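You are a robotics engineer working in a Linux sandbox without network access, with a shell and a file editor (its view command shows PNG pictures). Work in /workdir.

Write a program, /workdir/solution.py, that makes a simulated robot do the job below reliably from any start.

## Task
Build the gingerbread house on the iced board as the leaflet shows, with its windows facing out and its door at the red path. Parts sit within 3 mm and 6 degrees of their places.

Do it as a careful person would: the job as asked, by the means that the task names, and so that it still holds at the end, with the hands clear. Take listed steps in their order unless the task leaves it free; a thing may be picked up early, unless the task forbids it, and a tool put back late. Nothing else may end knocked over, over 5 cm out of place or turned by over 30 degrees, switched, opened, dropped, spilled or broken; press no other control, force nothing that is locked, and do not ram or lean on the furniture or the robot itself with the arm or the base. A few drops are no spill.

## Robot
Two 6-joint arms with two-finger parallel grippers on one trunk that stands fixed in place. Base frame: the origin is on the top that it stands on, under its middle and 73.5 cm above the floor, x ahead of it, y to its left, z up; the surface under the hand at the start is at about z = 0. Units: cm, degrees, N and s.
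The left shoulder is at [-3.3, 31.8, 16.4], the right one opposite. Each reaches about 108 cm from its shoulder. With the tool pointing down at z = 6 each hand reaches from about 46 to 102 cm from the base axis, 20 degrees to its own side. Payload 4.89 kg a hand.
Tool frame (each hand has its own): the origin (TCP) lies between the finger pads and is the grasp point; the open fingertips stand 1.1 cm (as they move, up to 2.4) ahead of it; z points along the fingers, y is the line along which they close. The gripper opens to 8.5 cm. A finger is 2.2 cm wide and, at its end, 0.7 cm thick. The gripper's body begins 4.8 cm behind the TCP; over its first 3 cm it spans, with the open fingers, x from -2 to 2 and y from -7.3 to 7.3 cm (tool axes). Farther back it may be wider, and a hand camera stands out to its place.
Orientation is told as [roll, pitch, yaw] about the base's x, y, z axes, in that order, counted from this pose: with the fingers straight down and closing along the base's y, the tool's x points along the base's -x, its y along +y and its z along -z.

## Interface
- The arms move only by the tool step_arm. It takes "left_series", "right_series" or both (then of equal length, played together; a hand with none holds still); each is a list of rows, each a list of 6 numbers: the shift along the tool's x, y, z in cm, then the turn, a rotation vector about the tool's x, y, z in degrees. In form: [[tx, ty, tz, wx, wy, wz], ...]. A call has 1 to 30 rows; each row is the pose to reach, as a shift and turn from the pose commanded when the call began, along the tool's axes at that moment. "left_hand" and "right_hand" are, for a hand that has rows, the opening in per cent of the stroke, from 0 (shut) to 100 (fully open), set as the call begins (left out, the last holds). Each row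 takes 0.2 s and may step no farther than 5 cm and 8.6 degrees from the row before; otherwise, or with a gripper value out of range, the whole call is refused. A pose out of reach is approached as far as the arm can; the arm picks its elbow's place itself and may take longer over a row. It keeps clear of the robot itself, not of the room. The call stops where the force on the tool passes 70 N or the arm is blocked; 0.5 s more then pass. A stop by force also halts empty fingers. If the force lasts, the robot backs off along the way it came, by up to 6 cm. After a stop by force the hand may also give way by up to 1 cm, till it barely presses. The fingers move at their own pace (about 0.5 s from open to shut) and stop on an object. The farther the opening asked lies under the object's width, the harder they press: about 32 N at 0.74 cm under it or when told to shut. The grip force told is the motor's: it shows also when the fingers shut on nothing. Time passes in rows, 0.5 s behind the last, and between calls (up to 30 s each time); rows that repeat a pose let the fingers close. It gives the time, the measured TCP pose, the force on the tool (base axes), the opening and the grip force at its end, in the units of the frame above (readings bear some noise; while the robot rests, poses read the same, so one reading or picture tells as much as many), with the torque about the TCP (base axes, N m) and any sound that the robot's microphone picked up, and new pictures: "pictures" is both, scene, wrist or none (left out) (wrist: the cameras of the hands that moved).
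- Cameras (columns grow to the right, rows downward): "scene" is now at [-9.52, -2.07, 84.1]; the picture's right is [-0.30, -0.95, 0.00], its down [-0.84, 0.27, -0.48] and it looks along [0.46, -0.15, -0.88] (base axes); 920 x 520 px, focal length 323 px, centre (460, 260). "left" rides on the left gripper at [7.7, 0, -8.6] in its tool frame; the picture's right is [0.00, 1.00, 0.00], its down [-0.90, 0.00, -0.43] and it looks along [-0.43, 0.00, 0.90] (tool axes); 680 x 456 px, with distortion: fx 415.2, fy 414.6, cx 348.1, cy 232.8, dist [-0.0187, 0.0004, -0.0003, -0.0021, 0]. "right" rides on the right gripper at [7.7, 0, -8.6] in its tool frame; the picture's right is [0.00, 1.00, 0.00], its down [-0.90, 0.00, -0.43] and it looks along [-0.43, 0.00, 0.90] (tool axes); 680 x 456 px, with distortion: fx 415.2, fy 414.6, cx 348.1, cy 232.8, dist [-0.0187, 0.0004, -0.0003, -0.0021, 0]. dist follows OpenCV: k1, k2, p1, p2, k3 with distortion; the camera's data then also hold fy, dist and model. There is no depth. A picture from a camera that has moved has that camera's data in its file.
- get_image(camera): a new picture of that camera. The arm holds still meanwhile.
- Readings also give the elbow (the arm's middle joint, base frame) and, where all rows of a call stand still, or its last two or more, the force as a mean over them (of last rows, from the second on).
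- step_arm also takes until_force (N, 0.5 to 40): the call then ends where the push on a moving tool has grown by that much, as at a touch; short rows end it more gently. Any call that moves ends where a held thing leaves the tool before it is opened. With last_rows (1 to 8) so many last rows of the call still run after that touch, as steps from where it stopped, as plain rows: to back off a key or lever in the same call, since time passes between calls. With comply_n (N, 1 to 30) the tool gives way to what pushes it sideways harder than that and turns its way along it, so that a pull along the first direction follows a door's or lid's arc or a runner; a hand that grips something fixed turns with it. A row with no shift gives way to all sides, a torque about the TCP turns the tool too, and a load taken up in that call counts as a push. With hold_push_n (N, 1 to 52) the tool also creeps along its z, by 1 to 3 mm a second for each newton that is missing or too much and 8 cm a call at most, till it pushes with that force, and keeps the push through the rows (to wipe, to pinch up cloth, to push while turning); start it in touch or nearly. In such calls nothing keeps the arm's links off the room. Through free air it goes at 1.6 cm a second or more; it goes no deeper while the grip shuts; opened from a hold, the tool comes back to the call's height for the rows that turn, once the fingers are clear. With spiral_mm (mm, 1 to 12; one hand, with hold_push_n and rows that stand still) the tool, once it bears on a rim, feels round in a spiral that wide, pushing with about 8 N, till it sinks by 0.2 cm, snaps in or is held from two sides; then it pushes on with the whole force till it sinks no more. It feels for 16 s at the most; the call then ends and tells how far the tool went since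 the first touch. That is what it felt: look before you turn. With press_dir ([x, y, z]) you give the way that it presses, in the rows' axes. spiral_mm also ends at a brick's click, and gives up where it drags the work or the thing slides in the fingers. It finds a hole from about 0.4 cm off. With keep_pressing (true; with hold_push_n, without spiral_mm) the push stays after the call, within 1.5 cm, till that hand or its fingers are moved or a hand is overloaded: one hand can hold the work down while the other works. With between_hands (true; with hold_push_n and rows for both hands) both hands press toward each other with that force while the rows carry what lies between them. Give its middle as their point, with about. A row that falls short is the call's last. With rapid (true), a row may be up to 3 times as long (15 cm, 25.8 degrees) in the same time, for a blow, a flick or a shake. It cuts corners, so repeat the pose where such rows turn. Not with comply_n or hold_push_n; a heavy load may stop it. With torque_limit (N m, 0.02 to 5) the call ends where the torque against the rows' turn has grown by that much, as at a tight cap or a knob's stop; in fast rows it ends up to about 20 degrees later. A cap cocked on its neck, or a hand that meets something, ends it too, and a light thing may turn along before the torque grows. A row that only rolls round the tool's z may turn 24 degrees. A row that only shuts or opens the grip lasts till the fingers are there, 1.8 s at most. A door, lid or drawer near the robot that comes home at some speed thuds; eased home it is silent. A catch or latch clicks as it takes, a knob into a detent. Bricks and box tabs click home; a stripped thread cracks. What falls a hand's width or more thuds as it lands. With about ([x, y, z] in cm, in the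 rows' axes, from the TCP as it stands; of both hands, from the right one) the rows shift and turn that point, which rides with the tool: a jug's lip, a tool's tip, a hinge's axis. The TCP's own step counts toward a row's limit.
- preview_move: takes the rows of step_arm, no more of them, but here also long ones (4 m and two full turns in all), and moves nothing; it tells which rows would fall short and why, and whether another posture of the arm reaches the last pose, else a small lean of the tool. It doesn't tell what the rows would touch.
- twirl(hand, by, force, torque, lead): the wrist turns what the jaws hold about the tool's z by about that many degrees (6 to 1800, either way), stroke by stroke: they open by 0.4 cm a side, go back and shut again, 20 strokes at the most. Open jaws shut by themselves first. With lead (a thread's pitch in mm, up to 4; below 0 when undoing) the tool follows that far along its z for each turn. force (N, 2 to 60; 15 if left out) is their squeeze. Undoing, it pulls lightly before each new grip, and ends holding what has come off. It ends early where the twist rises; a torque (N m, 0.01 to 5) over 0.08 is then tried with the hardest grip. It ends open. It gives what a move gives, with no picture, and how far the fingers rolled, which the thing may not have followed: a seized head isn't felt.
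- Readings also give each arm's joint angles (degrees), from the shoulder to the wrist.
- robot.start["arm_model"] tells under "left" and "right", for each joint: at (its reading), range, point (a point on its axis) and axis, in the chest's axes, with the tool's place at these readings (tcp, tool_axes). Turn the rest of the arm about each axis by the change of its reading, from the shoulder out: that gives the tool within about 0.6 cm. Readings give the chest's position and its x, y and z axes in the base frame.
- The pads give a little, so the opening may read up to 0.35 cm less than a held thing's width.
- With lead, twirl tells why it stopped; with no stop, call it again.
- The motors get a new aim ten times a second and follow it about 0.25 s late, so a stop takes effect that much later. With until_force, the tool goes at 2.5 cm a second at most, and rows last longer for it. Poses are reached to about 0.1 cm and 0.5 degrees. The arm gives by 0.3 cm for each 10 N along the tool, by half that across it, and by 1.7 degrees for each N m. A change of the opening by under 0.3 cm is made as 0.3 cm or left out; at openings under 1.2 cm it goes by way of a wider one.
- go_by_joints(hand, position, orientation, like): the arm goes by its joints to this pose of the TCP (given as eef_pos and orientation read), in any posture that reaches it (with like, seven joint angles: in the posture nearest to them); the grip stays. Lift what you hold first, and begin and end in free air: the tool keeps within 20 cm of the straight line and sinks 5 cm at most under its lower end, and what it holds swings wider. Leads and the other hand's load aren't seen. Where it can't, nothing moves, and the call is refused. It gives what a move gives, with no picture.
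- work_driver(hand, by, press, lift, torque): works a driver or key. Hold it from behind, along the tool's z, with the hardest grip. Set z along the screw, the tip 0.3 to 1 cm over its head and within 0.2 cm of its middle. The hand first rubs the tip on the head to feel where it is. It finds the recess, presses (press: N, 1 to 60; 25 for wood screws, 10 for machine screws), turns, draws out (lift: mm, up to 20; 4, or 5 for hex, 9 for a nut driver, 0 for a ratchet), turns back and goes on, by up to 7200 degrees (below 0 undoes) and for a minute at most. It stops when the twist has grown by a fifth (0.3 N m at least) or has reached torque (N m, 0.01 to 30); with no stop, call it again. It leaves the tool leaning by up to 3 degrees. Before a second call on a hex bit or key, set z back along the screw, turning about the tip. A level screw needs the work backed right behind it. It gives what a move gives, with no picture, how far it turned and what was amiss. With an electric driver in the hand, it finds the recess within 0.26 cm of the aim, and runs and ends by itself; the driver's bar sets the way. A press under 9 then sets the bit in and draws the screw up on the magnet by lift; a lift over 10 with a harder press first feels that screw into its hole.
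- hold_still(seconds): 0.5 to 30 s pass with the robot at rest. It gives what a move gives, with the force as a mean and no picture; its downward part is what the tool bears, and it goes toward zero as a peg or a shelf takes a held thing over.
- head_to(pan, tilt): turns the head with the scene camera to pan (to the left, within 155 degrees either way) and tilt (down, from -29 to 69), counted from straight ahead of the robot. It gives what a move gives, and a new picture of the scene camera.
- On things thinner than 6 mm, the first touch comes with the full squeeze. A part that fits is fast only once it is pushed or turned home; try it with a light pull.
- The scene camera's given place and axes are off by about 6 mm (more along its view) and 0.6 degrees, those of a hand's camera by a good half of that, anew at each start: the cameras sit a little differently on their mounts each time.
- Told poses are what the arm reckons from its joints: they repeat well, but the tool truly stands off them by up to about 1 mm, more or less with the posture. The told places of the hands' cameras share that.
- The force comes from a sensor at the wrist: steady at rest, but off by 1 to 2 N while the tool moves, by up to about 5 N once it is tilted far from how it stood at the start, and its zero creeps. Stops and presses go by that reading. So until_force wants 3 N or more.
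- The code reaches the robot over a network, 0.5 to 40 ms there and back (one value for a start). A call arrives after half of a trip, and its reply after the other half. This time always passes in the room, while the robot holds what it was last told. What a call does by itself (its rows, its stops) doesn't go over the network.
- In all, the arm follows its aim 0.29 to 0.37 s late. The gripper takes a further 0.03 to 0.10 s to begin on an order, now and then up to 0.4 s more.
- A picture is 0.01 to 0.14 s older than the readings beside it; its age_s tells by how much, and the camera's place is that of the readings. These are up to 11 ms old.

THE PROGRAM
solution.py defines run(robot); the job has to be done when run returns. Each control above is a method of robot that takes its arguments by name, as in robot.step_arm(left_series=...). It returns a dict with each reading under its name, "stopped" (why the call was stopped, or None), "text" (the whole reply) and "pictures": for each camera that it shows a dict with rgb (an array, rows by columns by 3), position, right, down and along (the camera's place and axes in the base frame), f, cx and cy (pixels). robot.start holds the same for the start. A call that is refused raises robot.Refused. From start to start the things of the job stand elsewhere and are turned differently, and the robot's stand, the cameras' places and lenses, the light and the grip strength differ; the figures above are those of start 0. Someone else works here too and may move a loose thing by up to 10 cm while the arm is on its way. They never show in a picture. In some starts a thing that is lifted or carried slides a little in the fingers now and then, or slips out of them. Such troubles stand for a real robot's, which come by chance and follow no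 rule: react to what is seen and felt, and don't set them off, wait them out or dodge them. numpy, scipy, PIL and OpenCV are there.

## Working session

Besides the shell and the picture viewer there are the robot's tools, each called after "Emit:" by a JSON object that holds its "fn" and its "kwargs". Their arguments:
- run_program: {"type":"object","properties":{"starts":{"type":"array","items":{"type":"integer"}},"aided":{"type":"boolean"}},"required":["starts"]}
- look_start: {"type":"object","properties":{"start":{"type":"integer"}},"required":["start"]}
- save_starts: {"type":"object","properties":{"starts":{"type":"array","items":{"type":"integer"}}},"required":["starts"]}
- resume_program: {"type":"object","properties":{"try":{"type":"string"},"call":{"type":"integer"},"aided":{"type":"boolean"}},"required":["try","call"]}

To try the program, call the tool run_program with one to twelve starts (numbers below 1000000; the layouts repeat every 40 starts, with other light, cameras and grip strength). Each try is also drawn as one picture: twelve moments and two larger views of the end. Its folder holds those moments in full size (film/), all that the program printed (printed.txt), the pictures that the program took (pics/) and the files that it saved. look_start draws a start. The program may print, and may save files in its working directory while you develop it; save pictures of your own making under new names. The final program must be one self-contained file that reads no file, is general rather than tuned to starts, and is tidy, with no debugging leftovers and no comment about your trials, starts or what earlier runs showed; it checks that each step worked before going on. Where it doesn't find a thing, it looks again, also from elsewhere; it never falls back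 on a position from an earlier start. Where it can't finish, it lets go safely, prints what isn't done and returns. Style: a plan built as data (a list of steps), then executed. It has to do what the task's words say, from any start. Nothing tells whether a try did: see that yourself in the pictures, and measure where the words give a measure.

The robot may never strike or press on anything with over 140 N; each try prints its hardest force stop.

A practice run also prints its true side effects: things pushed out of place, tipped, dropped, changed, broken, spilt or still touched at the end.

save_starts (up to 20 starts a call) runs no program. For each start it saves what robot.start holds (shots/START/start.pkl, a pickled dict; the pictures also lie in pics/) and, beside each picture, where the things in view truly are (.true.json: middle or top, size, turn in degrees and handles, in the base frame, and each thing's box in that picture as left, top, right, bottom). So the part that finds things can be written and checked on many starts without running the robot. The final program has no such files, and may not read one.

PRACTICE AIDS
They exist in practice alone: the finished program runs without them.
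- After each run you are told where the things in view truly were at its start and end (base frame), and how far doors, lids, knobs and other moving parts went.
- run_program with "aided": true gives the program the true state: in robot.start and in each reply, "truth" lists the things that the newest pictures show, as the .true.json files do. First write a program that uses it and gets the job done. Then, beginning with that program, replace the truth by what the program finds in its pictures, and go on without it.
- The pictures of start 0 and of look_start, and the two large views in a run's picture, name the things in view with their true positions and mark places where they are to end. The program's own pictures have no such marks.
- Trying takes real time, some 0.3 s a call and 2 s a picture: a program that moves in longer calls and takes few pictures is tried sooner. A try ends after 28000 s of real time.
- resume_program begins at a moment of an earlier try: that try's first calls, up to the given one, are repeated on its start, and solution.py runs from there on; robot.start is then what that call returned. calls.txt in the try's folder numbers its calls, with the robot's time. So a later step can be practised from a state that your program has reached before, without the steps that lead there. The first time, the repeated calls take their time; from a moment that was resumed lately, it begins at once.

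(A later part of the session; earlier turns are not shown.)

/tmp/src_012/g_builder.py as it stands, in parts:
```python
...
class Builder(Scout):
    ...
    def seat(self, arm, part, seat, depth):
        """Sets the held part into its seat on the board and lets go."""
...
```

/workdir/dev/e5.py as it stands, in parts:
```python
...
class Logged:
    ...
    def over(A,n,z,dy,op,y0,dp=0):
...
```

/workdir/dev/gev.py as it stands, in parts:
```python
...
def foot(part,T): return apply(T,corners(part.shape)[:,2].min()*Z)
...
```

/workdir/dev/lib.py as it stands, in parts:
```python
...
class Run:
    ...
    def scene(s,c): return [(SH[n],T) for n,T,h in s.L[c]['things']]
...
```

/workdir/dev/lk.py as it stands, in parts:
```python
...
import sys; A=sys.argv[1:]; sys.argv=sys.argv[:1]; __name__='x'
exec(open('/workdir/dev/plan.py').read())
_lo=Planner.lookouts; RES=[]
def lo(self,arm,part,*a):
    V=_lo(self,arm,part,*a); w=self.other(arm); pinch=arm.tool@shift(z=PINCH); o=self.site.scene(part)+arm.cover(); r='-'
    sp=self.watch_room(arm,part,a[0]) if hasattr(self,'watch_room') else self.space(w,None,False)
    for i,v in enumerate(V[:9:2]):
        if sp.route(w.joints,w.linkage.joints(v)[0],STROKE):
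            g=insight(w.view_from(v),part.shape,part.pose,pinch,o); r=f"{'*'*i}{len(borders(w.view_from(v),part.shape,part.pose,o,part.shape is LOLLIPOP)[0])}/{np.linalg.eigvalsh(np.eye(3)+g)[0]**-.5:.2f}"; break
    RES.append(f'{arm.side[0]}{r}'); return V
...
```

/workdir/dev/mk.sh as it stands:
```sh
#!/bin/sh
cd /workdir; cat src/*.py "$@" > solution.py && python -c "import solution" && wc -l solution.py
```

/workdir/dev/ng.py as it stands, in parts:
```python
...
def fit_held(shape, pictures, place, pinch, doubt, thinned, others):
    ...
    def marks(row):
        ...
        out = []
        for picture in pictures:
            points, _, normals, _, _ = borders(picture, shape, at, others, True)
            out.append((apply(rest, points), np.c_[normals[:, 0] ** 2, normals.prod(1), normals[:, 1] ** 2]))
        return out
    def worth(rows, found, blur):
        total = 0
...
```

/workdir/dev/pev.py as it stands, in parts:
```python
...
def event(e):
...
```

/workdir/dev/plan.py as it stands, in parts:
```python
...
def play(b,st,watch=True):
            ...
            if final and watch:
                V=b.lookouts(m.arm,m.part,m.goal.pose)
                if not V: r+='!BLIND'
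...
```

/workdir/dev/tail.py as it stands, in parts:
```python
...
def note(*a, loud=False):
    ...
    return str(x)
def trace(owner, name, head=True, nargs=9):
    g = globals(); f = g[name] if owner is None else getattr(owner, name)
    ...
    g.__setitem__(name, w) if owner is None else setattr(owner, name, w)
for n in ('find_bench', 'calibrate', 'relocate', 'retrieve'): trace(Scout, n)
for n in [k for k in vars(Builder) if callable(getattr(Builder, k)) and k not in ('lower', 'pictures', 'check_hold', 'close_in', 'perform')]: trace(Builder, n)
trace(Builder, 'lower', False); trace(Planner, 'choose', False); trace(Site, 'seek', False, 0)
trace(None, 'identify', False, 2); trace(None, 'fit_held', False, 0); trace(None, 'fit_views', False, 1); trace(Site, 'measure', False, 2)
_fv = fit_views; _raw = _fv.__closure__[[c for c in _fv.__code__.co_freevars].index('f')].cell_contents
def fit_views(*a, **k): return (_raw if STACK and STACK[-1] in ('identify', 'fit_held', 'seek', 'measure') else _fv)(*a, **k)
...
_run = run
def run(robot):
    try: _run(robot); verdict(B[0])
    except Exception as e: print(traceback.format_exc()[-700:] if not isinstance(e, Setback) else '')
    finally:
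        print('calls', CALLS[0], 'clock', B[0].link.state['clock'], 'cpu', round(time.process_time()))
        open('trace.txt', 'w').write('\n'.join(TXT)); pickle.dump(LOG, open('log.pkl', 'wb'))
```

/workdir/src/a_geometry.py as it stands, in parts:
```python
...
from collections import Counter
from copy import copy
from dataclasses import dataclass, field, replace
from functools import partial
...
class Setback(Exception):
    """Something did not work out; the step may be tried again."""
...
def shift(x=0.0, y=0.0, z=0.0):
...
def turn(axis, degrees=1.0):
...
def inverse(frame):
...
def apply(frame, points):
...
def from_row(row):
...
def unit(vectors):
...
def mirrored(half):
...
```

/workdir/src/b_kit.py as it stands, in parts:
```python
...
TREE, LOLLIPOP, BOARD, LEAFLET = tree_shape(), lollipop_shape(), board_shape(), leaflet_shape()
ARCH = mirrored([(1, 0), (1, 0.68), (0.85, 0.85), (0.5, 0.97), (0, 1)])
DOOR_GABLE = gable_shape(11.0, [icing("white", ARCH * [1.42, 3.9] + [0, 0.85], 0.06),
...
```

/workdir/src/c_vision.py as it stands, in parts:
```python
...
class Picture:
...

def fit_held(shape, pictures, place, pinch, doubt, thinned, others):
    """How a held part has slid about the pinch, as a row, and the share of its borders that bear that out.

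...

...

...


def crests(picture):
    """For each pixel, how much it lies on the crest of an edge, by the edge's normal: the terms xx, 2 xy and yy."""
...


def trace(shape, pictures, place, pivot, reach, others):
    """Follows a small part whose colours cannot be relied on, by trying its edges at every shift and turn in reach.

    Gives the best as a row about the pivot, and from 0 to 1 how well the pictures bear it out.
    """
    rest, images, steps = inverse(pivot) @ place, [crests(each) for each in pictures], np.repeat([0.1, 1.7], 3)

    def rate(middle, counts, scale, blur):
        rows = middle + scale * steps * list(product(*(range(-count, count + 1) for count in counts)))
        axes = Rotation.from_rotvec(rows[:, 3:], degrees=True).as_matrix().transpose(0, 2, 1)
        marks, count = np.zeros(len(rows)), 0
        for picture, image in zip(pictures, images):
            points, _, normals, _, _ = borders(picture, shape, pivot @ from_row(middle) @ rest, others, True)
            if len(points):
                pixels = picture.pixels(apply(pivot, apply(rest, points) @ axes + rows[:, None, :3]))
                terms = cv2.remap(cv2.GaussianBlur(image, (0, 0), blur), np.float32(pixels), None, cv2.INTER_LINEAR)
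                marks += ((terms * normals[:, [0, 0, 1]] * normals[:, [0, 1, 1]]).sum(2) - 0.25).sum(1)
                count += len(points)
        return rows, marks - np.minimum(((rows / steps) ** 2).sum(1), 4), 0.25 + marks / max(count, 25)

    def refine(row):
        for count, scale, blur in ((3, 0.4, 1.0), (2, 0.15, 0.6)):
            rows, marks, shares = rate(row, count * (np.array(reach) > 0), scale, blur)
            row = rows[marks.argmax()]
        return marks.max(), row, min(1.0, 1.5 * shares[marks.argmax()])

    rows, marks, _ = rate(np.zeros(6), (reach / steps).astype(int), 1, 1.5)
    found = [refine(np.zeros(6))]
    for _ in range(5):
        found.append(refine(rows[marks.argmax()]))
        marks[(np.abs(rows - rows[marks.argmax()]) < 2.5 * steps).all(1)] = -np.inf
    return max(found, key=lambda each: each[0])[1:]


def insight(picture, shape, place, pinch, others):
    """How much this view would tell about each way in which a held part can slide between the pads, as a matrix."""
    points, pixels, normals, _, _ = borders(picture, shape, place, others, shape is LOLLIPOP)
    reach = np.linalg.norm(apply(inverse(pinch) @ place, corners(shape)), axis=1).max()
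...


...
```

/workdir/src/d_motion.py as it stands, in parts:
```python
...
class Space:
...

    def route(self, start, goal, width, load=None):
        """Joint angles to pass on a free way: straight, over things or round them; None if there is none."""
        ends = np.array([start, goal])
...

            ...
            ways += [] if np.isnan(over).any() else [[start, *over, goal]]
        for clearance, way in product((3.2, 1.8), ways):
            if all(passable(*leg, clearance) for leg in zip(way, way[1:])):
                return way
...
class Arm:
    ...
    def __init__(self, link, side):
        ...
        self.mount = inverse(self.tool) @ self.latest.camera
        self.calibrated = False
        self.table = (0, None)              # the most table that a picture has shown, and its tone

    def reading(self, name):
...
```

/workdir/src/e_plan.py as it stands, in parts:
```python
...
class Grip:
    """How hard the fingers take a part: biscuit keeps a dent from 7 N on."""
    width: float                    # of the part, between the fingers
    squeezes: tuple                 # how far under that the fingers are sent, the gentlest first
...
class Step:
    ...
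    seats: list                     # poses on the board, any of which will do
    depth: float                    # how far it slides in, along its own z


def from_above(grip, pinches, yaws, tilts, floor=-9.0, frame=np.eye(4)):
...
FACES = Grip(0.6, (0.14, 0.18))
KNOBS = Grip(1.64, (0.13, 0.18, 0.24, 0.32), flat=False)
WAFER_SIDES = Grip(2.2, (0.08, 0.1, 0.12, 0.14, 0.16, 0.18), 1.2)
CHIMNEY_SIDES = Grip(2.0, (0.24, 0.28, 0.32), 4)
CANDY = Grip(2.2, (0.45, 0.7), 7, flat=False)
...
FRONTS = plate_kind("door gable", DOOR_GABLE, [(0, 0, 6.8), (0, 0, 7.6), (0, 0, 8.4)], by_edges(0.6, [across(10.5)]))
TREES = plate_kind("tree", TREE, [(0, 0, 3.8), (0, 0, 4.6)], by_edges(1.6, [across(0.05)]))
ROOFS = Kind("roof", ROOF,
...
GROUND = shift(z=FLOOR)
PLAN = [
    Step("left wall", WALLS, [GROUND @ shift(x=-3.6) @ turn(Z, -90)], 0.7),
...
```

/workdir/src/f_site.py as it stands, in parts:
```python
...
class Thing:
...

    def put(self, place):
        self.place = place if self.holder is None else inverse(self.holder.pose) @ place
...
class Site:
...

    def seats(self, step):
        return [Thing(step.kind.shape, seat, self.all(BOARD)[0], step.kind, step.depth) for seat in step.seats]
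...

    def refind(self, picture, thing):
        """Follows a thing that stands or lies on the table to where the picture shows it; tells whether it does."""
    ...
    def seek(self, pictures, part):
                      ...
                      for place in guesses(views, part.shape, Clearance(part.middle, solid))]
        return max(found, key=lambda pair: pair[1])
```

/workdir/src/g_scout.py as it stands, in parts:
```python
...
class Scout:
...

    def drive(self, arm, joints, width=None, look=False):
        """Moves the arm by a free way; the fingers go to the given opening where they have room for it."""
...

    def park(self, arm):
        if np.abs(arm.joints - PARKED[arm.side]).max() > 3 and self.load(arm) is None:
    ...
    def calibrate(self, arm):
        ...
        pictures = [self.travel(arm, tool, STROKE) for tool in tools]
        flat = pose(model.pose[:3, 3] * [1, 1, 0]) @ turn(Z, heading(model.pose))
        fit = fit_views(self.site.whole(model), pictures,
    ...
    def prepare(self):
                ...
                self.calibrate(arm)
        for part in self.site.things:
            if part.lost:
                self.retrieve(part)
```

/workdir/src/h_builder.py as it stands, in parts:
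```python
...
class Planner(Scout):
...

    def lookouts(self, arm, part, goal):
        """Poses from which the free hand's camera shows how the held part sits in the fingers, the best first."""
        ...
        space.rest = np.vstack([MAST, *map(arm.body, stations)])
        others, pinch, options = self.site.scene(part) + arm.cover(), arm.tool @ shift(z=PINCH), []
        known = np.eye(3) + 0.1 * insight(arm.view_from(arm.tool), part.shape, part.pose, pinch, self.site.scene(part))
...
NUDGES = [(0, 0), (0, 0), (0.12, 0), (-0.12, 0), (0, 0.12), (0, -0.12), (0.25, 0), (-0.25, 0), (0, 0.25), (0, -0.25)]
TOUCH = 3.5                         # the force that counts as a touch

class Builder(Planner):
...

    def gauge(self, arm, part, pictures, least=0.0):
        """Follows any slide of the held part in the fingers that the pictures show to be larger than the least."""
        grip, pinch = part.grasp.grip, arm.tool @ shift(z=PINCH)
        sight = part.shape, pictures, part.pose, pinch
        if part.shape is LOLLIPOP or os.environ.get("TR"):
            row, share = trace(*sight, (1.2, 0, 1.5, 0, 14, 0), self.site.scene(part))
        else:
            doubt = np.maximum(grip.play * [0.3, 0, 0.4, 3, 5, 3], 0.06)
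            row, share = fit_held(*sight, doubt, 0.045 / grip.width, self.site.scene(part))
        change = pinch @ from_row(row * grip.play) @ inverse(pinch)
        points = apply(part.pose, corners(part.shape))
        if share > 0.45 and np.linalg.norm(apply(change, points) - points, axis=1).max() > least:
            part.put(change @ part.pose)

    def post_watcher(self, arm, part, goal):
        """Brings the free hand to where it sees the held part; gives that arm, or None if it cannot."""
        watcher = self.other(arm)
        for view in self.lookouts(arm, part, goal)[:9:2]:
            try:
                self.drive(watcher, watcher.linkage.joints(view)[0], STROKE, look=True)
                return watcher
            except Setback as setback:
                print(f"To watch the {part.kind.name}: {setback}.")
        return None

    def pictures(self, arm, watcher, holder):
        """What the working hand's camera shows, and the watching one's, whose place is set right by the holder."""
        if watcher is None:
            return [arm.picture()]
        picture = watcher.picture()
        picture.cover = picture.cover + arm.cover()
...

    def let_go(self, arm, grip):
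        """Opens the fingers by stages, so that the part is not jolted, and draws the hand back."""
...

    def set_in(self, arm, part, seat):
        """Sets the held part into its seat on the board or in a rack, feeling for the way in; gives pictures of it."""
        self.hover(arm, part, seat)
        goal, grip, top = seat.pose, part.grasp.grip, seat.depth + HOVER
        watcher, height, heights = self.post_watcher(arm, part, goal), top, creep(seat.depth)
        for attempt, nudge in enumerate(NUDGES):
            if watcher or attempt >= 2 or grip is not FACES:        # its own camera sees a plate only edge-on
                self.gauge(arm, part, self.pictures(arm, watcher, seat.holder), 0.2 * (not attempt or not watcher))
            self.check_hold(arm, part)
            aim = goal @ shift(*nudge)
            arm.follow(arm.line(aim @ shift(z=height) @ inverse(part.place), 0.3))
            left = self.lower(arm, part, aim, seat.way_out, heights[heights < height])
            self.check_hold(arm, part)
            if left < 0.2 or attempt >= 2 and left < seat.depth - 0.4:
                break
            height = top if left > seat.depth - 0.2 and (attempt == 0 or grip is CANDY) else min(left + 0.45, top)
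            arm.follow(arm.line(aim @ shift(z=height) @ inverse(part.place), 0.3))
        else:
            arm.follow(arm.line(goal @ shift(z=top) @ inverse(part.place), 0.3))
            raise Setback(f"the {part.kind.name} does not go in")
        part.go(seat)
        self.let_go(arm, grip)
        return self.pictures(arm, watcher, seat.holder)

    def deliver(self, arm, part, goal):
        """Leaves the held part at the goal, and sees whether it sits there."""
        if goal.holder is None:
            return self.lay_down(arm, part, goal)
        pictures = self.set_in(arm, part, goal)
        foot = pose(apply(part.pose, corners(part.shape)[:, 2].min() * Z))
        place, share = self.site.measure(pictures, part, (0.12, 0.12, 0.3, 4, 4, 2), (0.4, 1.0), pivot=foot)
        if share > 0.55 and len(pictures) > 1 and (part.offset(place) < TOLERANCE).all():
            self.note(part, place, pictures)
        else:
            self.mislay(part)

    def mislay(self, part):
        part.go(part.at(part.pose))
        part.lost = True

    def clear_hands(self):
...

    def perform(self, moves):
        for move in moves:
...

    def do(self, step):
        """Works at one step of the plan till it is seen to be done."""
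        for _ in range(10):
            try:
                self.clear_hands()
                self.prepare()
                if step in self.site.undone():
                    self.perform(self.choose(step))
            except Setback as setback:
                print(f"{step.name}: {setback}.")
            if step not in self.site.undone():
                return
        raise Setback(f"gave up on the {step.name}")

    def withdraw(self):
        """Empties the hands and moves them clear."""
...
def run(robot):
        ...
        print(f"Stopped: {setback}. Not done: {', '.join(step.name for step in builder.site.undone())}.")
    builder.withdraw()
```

```bash
cd /workdir && cat > dev/ed.py <<'EOF'
def sub(f,a,b):
    s=open(f).read(); assert s.count(a)==1,(f,a,s.count(a)); open(f,'w').write(s.replace(a,b))
def between(f,a,z,b):
    s=open(f).read(); assert s.count(a)==1,(f,a,s.count(a)); i=s.index(a); j=s.index(z,i+1); open(f,'w').write(s[:i]+b+s[j:])
A,K,V,M,P,S,G,H=('/workdir/src/%s.py'%n for n in 'a_geometry b_kit c_vision d_motion e_plan f_site g_scout h_builder'.split())
EOF
python - <<'EOF'
exec(open('/workdir/dev/ed.py').read())
between(V,'def trace(','def insight(','''def trace(shape, pictures, place, pivot, reach, others):
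    """Follows a small part by trying its edges, whatever their colours, at every shift and turn within reach.

    Gives the best as a row about the pivot, and from 0 to 1 how well the pictures bear it out.
    """
    rest, images, steps = inverse(pivot) @ place, [crests(each) for each in pictures], np.repeat([0.1, 1.7], 3)
    expected = max(20, sum(len(borders(each, shape, place, others, True)[0]) for each in pictures))

    def rate(middle, counts, scale, blur):
        rows = middle + scale * steps * list(product(*(range(-count, count + 1) for count in counts)))
        axes = Rotation.from_rotvec(rows[:, 3:], degrees=True).as_matrix().transpose(0, 2, 1)
        hits = [np.zeros((len(rows), 0))]
        for picture, image in zip(pictures, images):
            points, _, normals, _, _ = borders(picture, shape, pivot @ from_row(middle) @ rest, others, True)
            if len(points):
                pixels = picture.pixels(apply(pivot, apply(rest, points) @ axes + rows[:, None, :3]))
                terms = cv2.remap(cv2.GaussianBlur(image, (0, 0), blur), np.float32(pixels), None, cv2.INTER_LINEAR)
                hits.append((terms * normals[:, [0, 0, 1]] * normals[:, [0, 1, 1]]).sum(2))
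        shares = np.hstack(hits).sum(1) / max(np.hstack(hits).shape[1], 0.8 * expected)
        return rows, expected * shares - np.minimum((rows / steps) ** 2, CAP).sum(1), shares

    def refine(row):
        for count, scale, blur in ((3, 0.4, 1.0), (2, 0.15, 0.6)):
            rows, marks, shares = rate(row, count * (np.array(reach) > 0), scale, blur)
            row = rows[marks.argmax()]
        return marks.max(), row, min(1.0, 1.5 * shares[marks.argmax()])

    rows, marks, _ = rate(np.zeros(6), (reach / steps).astype(int), 1, 1.5)
    found = [refine(np.zeros(6))]
    for _ in range(6):
        found.append(refine(rows[marks.argmax()]))
        marks[(np.abs(rows - rows[marks.argmax()]) < 2.5 * steps).all(1)] = -np.inf
    return max(found, key=lambda each: each[0])[1:]

CAP=float(os.environ.get('CAP',2))
''')
sub(H,'''        grip, pinch = part.grasp.grip, arm.tool @ shift(z=PINCH)
        sight''','''        grip, pinch = part.grasp.grip, arm.tool @ shift(z=PINCH)
        pinch = pinch @ turn(Y, np.degrees(np.arctan2(-pinch[2, 0], -pinch[2, 2])))     # its z: the way that things slide
        sight''')
sub(H,"(1.2, 0, 1.5, 0, 14, 0)","(0.7, 0, 1.6, 0, 14, 0)")
EOF
(python dev/gev.py lolli 3 > /tmp/o1 2>&1; TR=1 CAP=1 python dev/gev.py tree 3 | tail -1 >> /tmp/o1 ) & TR=1 python dev/gev.py tree 3  | sed -e 's/true-dr.*true-g//'; wait;  sed -e 's/true-dr.*true-g//' /tmp/o1
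```

```text
21s1:214   0.08  0.01  -1.2  [-0.02 -0.01  0.07] -1  | 0.08  0.01  -1.2 | 0.06  0.01  -0.9 | 0.08  0.04  -1.5 1s
21s1:247   0.01  0.00  -0.5  [ 0.03 -0.01  0.08] 0  | 0.95  0.06   7.7 | 0.42  0.50   0.6 | 0.61  0.62   8.3 1s
22s0:260   0.00 -0.00  -0.0  [ 0.02 -0.07 -0.01] -0  | 0.06  0.00  -1.5 | 0.01 -0.02  -0.5 | 0.01 -0.00  -1.0 1s
22s0:285   0.00  0.04  -0.0  [ 0.01  0.01 -0.05] 1  | 0.06  0.04  -1.5 | 0.03  0.03  -1.1 | 0.02  0.06   1.2 0s
22s13:203  0.09  0.02  -0.9  [-0.05 -0.01 -0.05] 1  | 0.10  0.01  -1.3 | 0.08  0.03  -0.9 | 0.06  0.06   0.9 1s
22s13:266  0.02 -0.29   0.0  [-0.02  0.01  0.15] 1  | 0.51  0.05  -8.0 | 0.01 -0.27  -0.3 | 0.09 -0.32   4.0 0s
22s13:292  0.08  0.00  -0.9  [-0.04  0.    0.07] -1  | 0.09  0.00  -1.0 | 0.08  0.00  -0.9 | 0.09 -0.03  -0.6 1s
22s13:355  0.23  0.01   0.0  [0.03 0.28 0.02] 4 SLID | 0.00 -0.00  -0.0 | 0.00  0.00  -0.0 | 0.49  1.40  -8.4 0s
22s13:374  0.01  0.06   0.3  [ 0.04  0.01 -0.04] -0  | 0.02  0.06   0.4 | 0.02  0.08   0.3 | 0.02  0.05   0.3 1s
22s3:201   0.01 -0.03  -0.2  [ 0.07  0.06 -0.05] -0  | 0.12  0.01   2.6 | 0.01 -0.03  -0.3 | 0.22  1.36  -8.0 0s
22s3:232   0.02 -1.42  -0.3  [ 0.05  0.06 -0.04] -0 SLID | 0.02  0.00   0.2 | 0.00  0.01   0.0 | 0.01  0.03  -0.6 1s
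22s6:202   0.06 -0.10   0.9  [ 0.02 -0.05 -0.07] 2 SLID | 0.02 -0.02   0.9 | 0.01 -0.03   0.7 | 0.16 -0.18   6.6 1s
22s6:228   0.10  0.00  -0.7  [0.01 0.05 0.07] -1  | 0.22 -0.02   2.9 | 0.24 -0.10   4.2 | 0.24 -0.15   4.6 1s
22s6:281   0.00  0.00  -0.0  [ 0.02 -0.08  0.11] 1  | 0.53  0.04  -8.0 | 0.00  0.80  -0.0 | 0.53  1.02  -8.0 1s
22s8:237   0.03  0.08   1.1  [-0.04  0.03 -0.13] -2  | 0.05  0.07   1.6 | 0.04  0.16   0.7 | 0.10  0.25   0.4 0s
22s8:257   0.01  0.00  -0.7  [-0.07  0.05  0.02] -1  | 0.00  0.00  -0.8 | 0.00 -0.01  -0.7 | 0.56 -0.74   8.0 1s
22s8:295   0.01  0.03   0.9  [-0.03 -0.    0.03] -0  | 0.54 -0.01  -7.7 | 0.05  0.28   0.3 | 0.97  0.34  -7.7 0s
perturbed: foot ok 0.71 z ok 0.73 pitch ok 0.69
21s1:266   0.02  0.10   0.7  [ 0.02 -0.04  0.  ] 2 SLID | 0.00 -0.00   0.2 | 0.01 -0.00   0.2 | 1.59  0.38  23.0 1s
22s0:319   0.37  0.03   4.2  [-0.03  0.1  -0.01] -2  | 0.46  0.02   5.5 | 0.35  0.03   4.3 | 0.36  0.04   3.8 1s
22s3:266   0.01  0.01   0.7  [-0.02 -0.05 -0.01] 0  | 0.00  0.01   0.9 | 0.01  0.01   0.7 | 0.00  0.00   0.8 1s
22s3:344   0.13  0.02   3.7  [ 0.07 -0.03  0.08] -2  | 0.17  0.03   3.6 | 0.19  0.02   4.2 | 0.14  0.01   3.8 1s
22s6:311   0.03  0.07   0.2  [0.05 0.04 0.05] 1  | 0.04  0.07   0.4 | 0.05  0.08   0.3 | 0.04  0.07   0.5 1s
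22s6:393   0.21  0.06  -1.7  [-0.   -0.18  0.02] -1  | 0.22  0.06  -2.0 | 0.21  0.06  -1.7 | 0.20  0.05  -2.1 1s
22s8:330   0.52 -0.07  -7.1  [0.06 0.1  0.11] 0 SLID | 0.00  0.01  -0.5 | 0.01  0.00  -0.3 | 0.04  0.01  -0.1 1s
perturbed: foot ok 0.57 z ok 0.95 pitch ok 0.67
perturbed: foot ok 0.73 z ok 0.69 pitch ok 0.61
```

```bash
cd /workdir && cat > /tmp/t.py <<'EOF'
__name__='x'
exec(open('/workdir/dev/pev.py').read())
for k in ('wall','gable','roof','wafer','chim','tree','lolli'):
  o=[]
  for e in [e for e in E if k in e['name']]:
    b,arm,part,pics=event(e); foot=pose(apply(part.pose,corners(part.shape)[:,2].min()*Z))
    if k=='lolli':
        row,share=trace(part.shape,pics,part.pose,foot,(0,0,.35,14,14,0),b.site.scene(part)); place=foot@from_row(row)@inverse(foot)@part.pose
        o.append(f"\n {e['run'][4:]} {row} {share:.2f} {part.offset(place)} true {e['off']} {e['true']['tilt']}")
        for d in ((6,0),(0,6),(-9,4)):
            P=foot@from_row([0,0,0,*d,0])@inverse(foot)@place; row,share=trace(part.shape,pics,P,foot,(0,0,.35,14,14,0),b.site.scene(part)); o.append(f'{d} {row[3:5].round(1)} {share:.2f}')
        continue
    place,share=b.site.measure(pics,part,(0.12,0.12,0.3,4,4,2),(0.4,1.0),pivot=foot)
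    s=[fit_pose(part.shape,[p],place,[.03,.03,.03,.3,.3,.3],.1,b.site.scene(part))[1] for p in pics]
    o.append('%.2f:%s%s'%(share,'/'.join('%.2f(%d)'%(f.share,f.count) for f in s),'!BAD' if np.linalg.norm(e['off'])>.35 else ''))
  print(k,'  '.join(o))
EOF
python /tmp/t.py
```

```text
wall 0.90:0.92(89)/0.87(110)  0.81:0.75(83)/0.86(106)  0.80:0.67(94)/0.95(135)  0.63:0.72(81)/0.64(115)  0.67:0.92(93)/0.77(102)  0.83:0.72(130)/0.95(105)  0.84:0.89(94)/0.85(123)  0.74:0.63(127)/0.85(122)  0.83:0.93(127)/0.77(191)  0.71:0.69(116)/0.72(105)  0.93:0.97(97)/0.91(205)  0.74:0.95(87)/0.55(109)
gable 0.78:0.83(70)/0.73(100)  0.92:0.85(39)/0.83(41)  0.79:0.88(84)/0.71(93)  0.87:0.89(38)/0.89(96)  0.76:0.84(86)/0.81(43)  0.75:0.97(33)/0.64(87)  0.79:0.86(70)/0.86(91)  0.81:0.72(40)/0.84(76)  0.70:0.73(70)/0.64(72)  0.73:0.85(39)/0.94(62)  0.78:0.93(56)/0.64(59)  0.83:0.89(35)/0.84(70)
roof 0.96:0.93(46)/0.98(55)  0.85:0.76(21)/0.89(35)  0.70:0.63(78)/0.81(31)  0.79:0.73(66)/0.86(57)  0.96:0.92(37)/0.96(54)  0.82:0.83(24)/0.83(78)  0.65:0.60(80)/0.76(29)  0.84:0.81(37)/0.84(153)  0.78:0.76(41)/0.82(28)  0.88:0.85(66)/0.94(47)  0.88:0.86(28)/0.86(29)  0.60:0.59(63)/0.63(43)
wafer 0.96:0.97(79)/0.96(142)  0.92:0.90(103)/0.92(141)  0.97:0.95(110)/0.95(140)  0.95:0.94(106)/0.99(139)  0.94:0.92(84)/0.96(135)
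chim 0.84:0.94(35)/0.78(59)  0.87:0.93(57)/0.83(64)  0.89:0.88(59)/0.90(63)  0.84:0.94(35)/0.77(64)  0.91:0.98(53)/0.83(52)
tree 0.91:0.92(65)/0.91(45)  0.74:0.76(29)/0.79(47)  0.77:0.77(64)/0.89(53)  0.83:0.89(47)/0.80(50)  0.88:0.93(90)/0.75(48)  0.80:0.85(48)/0.82(45)  0.89:0.85(61)/0.96(45)  0.34:0.02(45)/0.62(48)!BAD  0.44:0.62(21)/0.22(18)  0.74:0.88(34)/0.59(68)  0.57:0.33(12)/0.63(54)!BAD  0.72:0.65(23)/0.76(38)
lolli 
 start1 [ 0.     0.     0.065 -0.255  0.255  0.   ] 0.66 [0.068 0.361] true [ 0.012 -0.052  0.091] 0  (6, 0) [-6.  0.] 0.66  (0, 6) [ 0.  -5.9] 0.65  (-9, 4) [ 8.8 -4.1] 0.65  
 start0 [ 0.     0.     0.125 -2.805 -1.275  0.   ] 0.74 [0.2   3.081] true [-0.13  -0.031  0.094] 4  (6, 0) [-6.  0.] 0.75  (0, 6) [ 0.  -6.1] 0.74  (-9, 4) [ 9.1 -4. ] 0.75  
 start3 [ 0.     0.     0.065 -0.51  -0.255  0.   ] 0.75 [0.071 0.57 ] true [ 0.02  -0.112  0.099] 0  (6, 0) [-6.  0.] 0.73  (0, 6) [ 0. -6.] 0.74  (-9, 4) [ 8.8 -4.1] 0.73  
 start6 [ 0.    0.    0.1  -7.48  0.68  0.  ] 0.63 [0.396 7.511] true [0.051 0.225 0.118] 9  (6, 0) [-6.1  0. ] 0.63  (0, 6) [ 0.  -5.9] 0.63  (-9, 4) [ 8.9 -3.9] 0.62  
 start8 [0.    0.    0.07  0.425 1.02  0.   ] 0.65 [0.09  1.105] true [ 0.014 -0.021  0.072] 0  (6, 0) [-5.6  0. ] 0.64  (0, 6) [ 0.3 -6.1] 0.64  (-9, 4) [ 9.4 -4.1] 0.65
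```

```bash
cd /workdir && python - <<'EOF'
exec(open('/workdir/dev/ed.py').read())
# vision
sub(V,"np.minimum((rows / steps) ** 2, CAP)","np.minimum((rows / steps) ** 2, 2)")
sub(V,"\nCAP=float(os.environ.get('CAP',2))\n","\n")
sub(V,"borders(picture, shape, place, others, shape is LOLLIPOP)","borders(picture, shape, place, others, shape in SMALL)")
sub(K,'''ARCH = mirrored(''','''SMALL = TREE, LOLLIPOP              # the fingers hide most of these
ARCH = mirrored(''')
# grips
between(P,'''    """How hard the fingers take''','''    width: float''','''    """How hard the fingers take a part. These parts are brittle: the openings keep the squeeze light."""
''')
sub(P,"KNOBS = Grip(1.64, (0.13, 0.18, 0.24, 0.32), flat=False)","KNOBS = Grip(1.64, (0.32, 0.4), 4, flat=False)")
sub(P,"CHIMNEY_SIDES = Grip(2.0, (0.24, 0.28, 0.32), 4)","CHIMNEY_SIDES = Grip(2.0, (0.14, 0.17), 2)")
sub(P,"[(0, 0, 3.8), (0, 0, 4.6)]","[(0, 0, 4.6), (0, 0, 3.8)]")
sub(P,'''    depth: float                    # how far it slides in, along its own z
''','''    depth: float                    # how far it slides in, along its own z
    layer: int                      # later layers lock it in
''')
s=open(P).read(); i=s.index('PLAN = ['); j=s.index(']\n\n',i); L=s[i:j].split('\n')
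for k,l in enumerate([0,0,1,1,2,2,3,4,4,4,4]): L[k+1]=L[k+1][:-2]+f', {l}),'
open(P,'w').write(s[:i]+'\n'.join(L)+s[j:])
# routes
sub(M,'''    def route(self, start, goal, width, load=None):
        """Joint angles to pass on a free way: straight, over things or round them; None if there is none."""''','''    def route(self, start, goal, width, load=None, trail=()):
        """Joint angles to pass on a free way: straight, over things, back along the trail or round them; else None."""''')
sub(M,'''        for clearance, way in product((3.2, 1.8), ways):
''','''        for clearance, way in [*product((3.2, 1.8), ways), *[(0.5, [start, *trail[::-1], goal])] * (len(trail) > 0)]:
''')
sub(M,'''        self.calibrated = False
''','''        self.calibrated = False
        self.trail = []                     # the joint angles by which it came to watch the other hand
''')
between(G,'''    def drive(self''','''    def park(''','''    def drive(self, arm, joints, width=None, look=False, space=None):
        """Moves the arm by a free way, which it gives; the fingers go to the given opening where they have room."""
        part = self.load(arm)
        load = None if part is None else load_balls(part.shape, part.place)
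        space, change = space or self.space(arm, part, parked=False), width is not None and abs(width - arm.width) > 0.3
        if change and space.gap(arm.joints, width)[0] > 1:
            arm.grip(width)
            change = False
        way = space.route(arm.joints, joints, arm.width, load, arm.trail)
        if way is None:
            raise Setback(f"found no free way for the {arm.side} arm")
        arm.trail = []
        if not arm.follow(arm.sweep(way), look=look and not change):
            raise Setback(f"the {arm.side} arm was stopped on its way")
        if change:
            arm.grip(width, look)
        return way

''')
# board's orientation
sub(G,'''        flat = pose(model.pose[:3, 3] * [1, 1, 0])''','''        if model is self.board:
            model.place = max((model.place, model.place @ turn(Z, 180)), key=partial(path_shown, pictures))
        flat = pose(model.pose[:3, 3] * [1, 1, 0])''')
sub(V,'''def fit_held(''','''def path_shown(pictures, place):
    """How much red the pictures show where a board in this pose has its path."""
    spots = Region(place, (-1.5, -8.5), (1.5, -4.5)).grid(0.25, 2.1)
    return sum(agreement(picture, spots, np.full(len(spots), COLOUR["red"]))[0] for picture in pictures)


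def fit_held(''')
sub(V,'''    Gives the best as a row about the pivot, and from 0 to 1 how well the pictures bear it out.''','''    The reach is a row about the pivot. Gives the best pose, and from 0 to 1 how well the pictures bear it out.''')
sub(V,"return marks.max(), row, min(","return marks.max(), pivot @ from_row(row) @ rest, min(")
between(V,'def fit_held(','def crests(','''def fit_held(shape, pictures, place, pinch, grip, others):
    """A held part's pose after any slide between the pads, and the share of its borders that bear that out."""
    doubt = np.maximum(grip.play * [0.3, 0, 0.4, 3, 5, 3], 0.06)
    rest, thinned = inverse(pinch) @ place, 0.07 / grip.width          # the pads make it look thinner

    def fit_from(start):
        def layout(row):
            squeezed = from_row(start + row[:6]) @ np.diag([1, 1 - thinned + row[6], 1, 1])
            return [(pinch @ squeezed @ rest, each.camera) for each in pictures]

        fit = fit_views(shape, pictures, layout, [*doubt, 0.02 + 0.5 * thinned], 0.6, others)
        return pinch @ from_row((start + fit.values[:6]) * grip.play) @ rest, fit.share

    best = fit_from(np.zeros(6))
    for z, pitch in ((0.7, 0), (1.4, 0), (0.3, 9), (0.3, -9), (-0.6, 0)) if best[1] < 0.75 else ():
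        slid, share = fit_from(np.array([0, 0, z, 0, pitch, 0]))
        best = (slid, share) if share > best[1] + 0.05 else best
    return best


''')
# site
sub(S,'''    def refind(self''','''    def sits(self, pictures, part):
        """Whether the pictures show the part where it was left."""
        foot = pose(apply(part.pose, corners(part.shape)[:, 2].min() * Z))
        if part.shape is LOLLIPOP:
            place, share = trace(part.shape, pictures, part.pose, foot, (0, 0, 0.35, 14, 14, 0), self.scene(part))
        else:
            place, share = self.measure(pictures, part, (0.12, 0.12, 0.3, 4, 4, 2), (0.4, 1.0), pivot=foot)
            each = [self.measure([picture], part, np.repeat([0.03, 0.3], 3), (0.1,), place)[1] for picture in pictures]
            share = min(share, sorted(each)[-2:][0] + 0.1)
        return len(pictures) > 1 and share > 0.55 and (part.offset(place) < TOLERANCE).all()

    def refind(self''')
sub(S,'''        return max(found, key=lambda pair: pair[1])
''','''        place, mark = max(found, key=lambda pair: pair[1])
        if part.shape is LOLLIPOP:          # its stick hardly shows by its colour
            place, _ = trace(part.shape, pictures, place, place, (0.15, 0.15, 0.15, 18, 18, 0), scene)
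        return place, mark
''')
sub(S,'''    def seats(self, step):''','''    def exposed(self):
        """The parts that are set and that no other locks in."""
        done = [thing for thing in self.things if thing.step is not None]
        return [part for part in done if part.step.layer == max(other.step.layer for other in done)]

    def seats(self, step):''')
sub(G,'''        for part in self.site.things:
            if part.lost:
                self.retrieve(part)
''','''        lost = [part for part in self.site.things if part.lost]
        for part in lost:
            self.retrieve(part)
        if any(part.step is None for part in lost):         # it may have struck others as it fell
            self.inspect()

    def inspect(self):
        """Looks round the house, and more closely at any part that does not seem to sit right any more."""
        parts = self.site.exposed()
        pictures = self.look_round(self.board, apply(self.board.pose, 5 * Z), 30, (-15, -30), 4) if parts else []
        for picture in pictures:
            self.site.refind(picture, self.board)
        for part in parts:
            if not self.site.sits([self.site.aligned(picture, self.board) for picture in pictures], part):
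                part.mislay()
                self.retrieve(part)
''')
sub(S,'''    def put(self, place):''','''    def mislay(self):
        self.go(self.at(self.pose))
        self.lost, self.step = True, None

    def put(self, place):''')
sub(S,'''    def sits(self''','''    def aligned(self, picture, holder):
        """The picture, with its camera's place set right by where it shows the board or rack."""
        seen, share = self.measure([picture], holder, (0.15, 0.15, 0.12, 0.15, 0.15, 0.3), (0.3,))
        picture = copy(picture)
        if share > 0.42:
            picture.camera = holder.pose @ inverse(seen) @ picture.camera
        return picture

    def sits(self''')
sub(G,'''        for picture in pictures:
            self.site.refind(picture, self.board)
        for part in parts:
            if not self.site.sits([self.site.aligned(picture, self.board) for picture in pictures], part):
''','''        for picture in pictures[:1]:
            self.site.refind(picture, self.board)
        pictures = [self.site.aligned(picture, self.board) for picture in pictures]
        for part in parts:
            if not self.site.sits(pictures, part):
''')
# planner, builder
between(H,'''    def lookouts(''','''        others, pinch, options''','''    def leeway(self, arm, part, spot):
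        """The least room round the hand as it leaves the part there, as that truly sits in the fingers."""
        tools = [spot.pose @ inverse(part.place) @ shift(z=-back) for back in np.linspace(0, BACK_OFF, 4)]
        return self.space(arm, part).gap(arm.linkage.joints(tools), part.grasp.grip.opening).min()

    def watch_room(self, arm, part, goal):
        """The free arm's room while this one sets its part in."""
        tool, space = goal @ inverse(part.place), self.space(self.other(arm))
        space.rest = np.vstack([MAST, *map(arm.body, arm.linkage.joints([arm.tool, tool, tool @ shift(z=-BACK_OFF)]))])
        space.rest[len(MAST):, 3] += 0.6
        return space

    def lookouts(self, arm, part, space):
        """Poses from which the free hand's camera shows how the held part sits in the fingers, the best first."""
        watcher = self.other(arm)
''')
between(H,'''    def gauge(''','''    def let_go(''','''    def gauge(self, arm, part, pictures, least=0.0):
        """Follows any slide of the held part in the fingers that the pictures show to be larger than the least."""
        pinch, others = arm.tool @ shift(z=PINCH), self.site.scene(part)
        pinch = pinch @ turn(Y, np.degrees(np.arctan2(-pinch[2, 0], -pinch[2, 2])))         # its z points downhill
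        if part.shape in SMALL:
            place, share = trace(part.shape, pictures, part.pose, pinch, (0.7, 0, 1.6, 0, 14, 0), others)
        else:
            place, share = fit_held(part.shape, pictures, part.pose, pinch, part.grasp.grip, others)
        moved = apply(place, corners(part.shape)) - apply(part.pose, corners(part.shape))
        if share > 0.45 and np.linalg.norm(moved, axis=1).max() > least:
            part.put(place)

    def post_watcher(self, arm, part, goal):
        """Brings the free hand to where it sees the held part; gives that arm, or None if it cannot."""
        watcher, space = self.other(arm), self.watch_room(arm, part, goal)
        for view in self.lookouts(arm, part, space)[:9:2]:
            with suppress(Setback):
                watcher.trail = self.drive(watcher, watcher.linkage.joints(view)[0], STROKE, True, space)
                return watcher
        return None

    def pictures(self, arm, watcher, holder):
        """What the watching hand's camera shows, if there is one, and the working hand's."""
        if watcher is None:
            return [arm.picture()]
        picture = watcher.picture()
        picture.cover = picture.cover + arm.cover()
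        return [self.site.aligned(picture, holder), arm.picture()]

''')
sub(A,"from copy import copy\n","from contextlib import suppress\nfrom copy import copy\n")
between(H,'''    def set_in(''','''    def perform(''','''    def set_in(self, arm, part, seat):
        """Sets the held part into its seat on the board or in a rack, feeling for the way in; gives pictures of it."""
        self.hover(arm, part, seat)
        goal, grip, top = seat.pose, part.grasp.grip, seat.depth + HOVER
        watcher, height, heights = self.post_watcher(arm, part, goal), top, creep(seat.depth)
        along = unit(np.cross(arm.tool[:3, 1], seat.way_out))
        for attempt, nudge in enumerate(NUDGES):
            if watcher or attempt >= 2 or grip is not FACES:        # its own camera sees a plate only edge-on
                self.gauge(arm, part, self.pictures(arm, watcher, seat.holder), 0.2 * (not attempt or not watcher))
            self.check_hold(arm, part)
            if seat.holder is self.board and self.leeway(arm, part, seat) < -0.6:
                self.poise(arm, part, goal, top)
                raise Setback(f"the {part.kind.name} has turned too far in the fingers")
            aim = pose(nudge @ np.array([along, np.cross(along, seat.way_out)])) @ goal
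            self.poise(arm, part, aim, height)
            left = self.lower(arm, part, aim, seat.way_out, heights[heights < height])
            self.check_hold(arm, part)
            if left < 0.3 or attempt >= 2 and left < seat.depth - 0.4:
                break
            height = top if left > seat.depth - 0.2 and (attempt == 0 or part.shape in SMALL) else min(left + 0.45, top)
            self.poise(arm, part, aim, height)
        else:
            self.poise(arm, part, aim, top)
            raise Setback(f"the {part.kind.name} does not go in")
        if grip is CANDY and any(nudge):    # it stands only with its ball right over the hole
            self.poise(arm, part, goal, left)
        part.go(seat)
        self.let_go(arm, grip)
        return self.pictures(arm, watcher, seat.holder)

    def poise(self, arm, part, aim, height):
        arm.follow(arm.line(aim @ shift(z=height) @ inverse(part.place), 0.3))

    def deliver(self, arm, part, goal):
        """Leaves the held part at the goal, and sees whether it sits there."""
        if goal.holder is None:
            self.lay_down(arm, part, goal)
        else:
            pictures = self.set_in(arm, part, goal)
            self.note(part, part.pose, pictures) if self.site.sits(pictures, part) else part.mislay()

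    def clear_hands(self):
        """Puts back what the hands hold; what has slipped out counts as lost."""
        for arm in self.arms:
            part = self.load(arm)
            if part is None:
                continue
            if not arm.holds(part.grasp.grip):
                part.mislay()
                arm.follow(arm.line(shift(z=8) @ arm.tool, 1.0))
                continue
            stops = self.stops(part) if part.kind.rest is not None or part.grasp in part.kind.grasps else []
            stops = [stop for stop in stops if self.leeway(arm, part, stop) > 0.3]
            self.deliver(arm, part, min(stops[:24], key=lambda stop: part.offset(stop.pose)[1], default=part.home))

''')
between(H,'''    def do(self''','''    def withdraw(''','''    def do(self, step):
        """Has one go at a step of the plan; after the last one, looks the house over."""
        try:
            self.clear_hands()
            self.prepare()
            if step in self.site.undone()[:1]:
                self.perform(self.choose(step))
            if not self.site.undone():
                self.inspect()
        except Setback as setback:
            print(f"{step.name}: {setback}.")

''')
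between(H,'''def run(robot):''','''    builder.withdraw()''','''def run(robot):
    builder, goes = Builder(robot), Counter()
    while undone := builder.site.undone():
        goes[undone[0]] += 1
        if goes[undone[0]] > GOES:
            print(f"Not done: {', '.join(step.name for step in undone)}.")
            break
        builder.do(undone[0])
''')
sub(H,'''TOUCH = 3.5 ''','''GOES = 12                           # at one step, before giving up
TOUCH = 3.5 ''')
sub('/workdir/dev/plan.py',"b.lookouts(m.arm,m.part,m.goal.pose)","b.lookouts(m.arm,m.part,b.watch_room(m.arm,m.part,m.goal.pose))")
sub('/workdir/dev/lk.py',"sp=self.watch_room(arm,part,a[0]) if hasattr(self,'watch_room') else self.space(w,None,False)","sp=a[0]")
sub('/workdir/dev/lk.py',"part.shape is LOLLIPOP","part.shape in SMALL")
T='/workdir/dev/tail.py'
s=open(T).read().replace("def trace(owner","def spy(owner").replace("trace(Scout","spy(Scout").replace("trace(Builder","spy(Builder").replace("trace(Planner","spy(Planner").replace("trace(Site","spy(Site").replace("trace(None","spy(None")
s=s.replace("('find_bench', 'calibrate', 'relocate', 'retrieve')","('find_bench', 'calibrate', 'relocate', 'retrieve', 'inspect')").replace("'close_in', 'perform')","'close_in', 'perform', 'poise')")
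s=s.replace("spy(None, 'fit_held', False, 0);","spy(None, 'fit_held', False, 0); spy(None, 'trace', False, 0); spy(Site, 'sits', False, 2);")
open(T,'w').write(s)
EOF
dev/mk.sh dev/tail.py; (python dev/lk.py tree,lolli 0 6 8 2 > /tmp/o1; python dev/gev.py roof 2 2 | tail -1 >> /tmp/o1) & python dev/lk.py tree,lolli 3 7 9 11;  python dev/gev.py lolli 0 2>&1 | cut -c1-40 | head -7; wait; cat /tmp/o1
```

```text
2258 solution.py
3 h-91 l40/0.58 l44/0.55 r18/0.49 17s
7 h-88 r33/0.69 r7/1.00 7s
9 h-89 r30/0.72 r2/1.00 r27/0.81 7s
11 h-176 l39/0.57 r39/0.55 r39/0.48 11s
21s1:266   0.02  0.10   0.7 true-dr [ 0.
22s0:319   0.37  0.03   4.3 true-dr [ 0.
22s3:266   0.01  0.01   0.7 true-dr [-0.
22s3:344   0.13  0.02   3.7 true-dr [0.0
22s6:311   0.03  0.07   0.2 true-dr [0.0
22s6:393   0.21  0.06  -1.7 true-dr [ 0.
22s8:330   0.52 -0.07  -7.1 true-dr [0.1
0 h-90 r45/0.55 r45/0.55 r19/0.49 12s
6 h-91 r45/0.54 r45/0.54 9s
8 h-92 r41/0.62 r29/0.75 6s
2 h91 l39/0.54 r45/0.55 r17/0.60 14s
perturbed: foot ok 1.0 z ok 1.0 pitch ok 0.93
```

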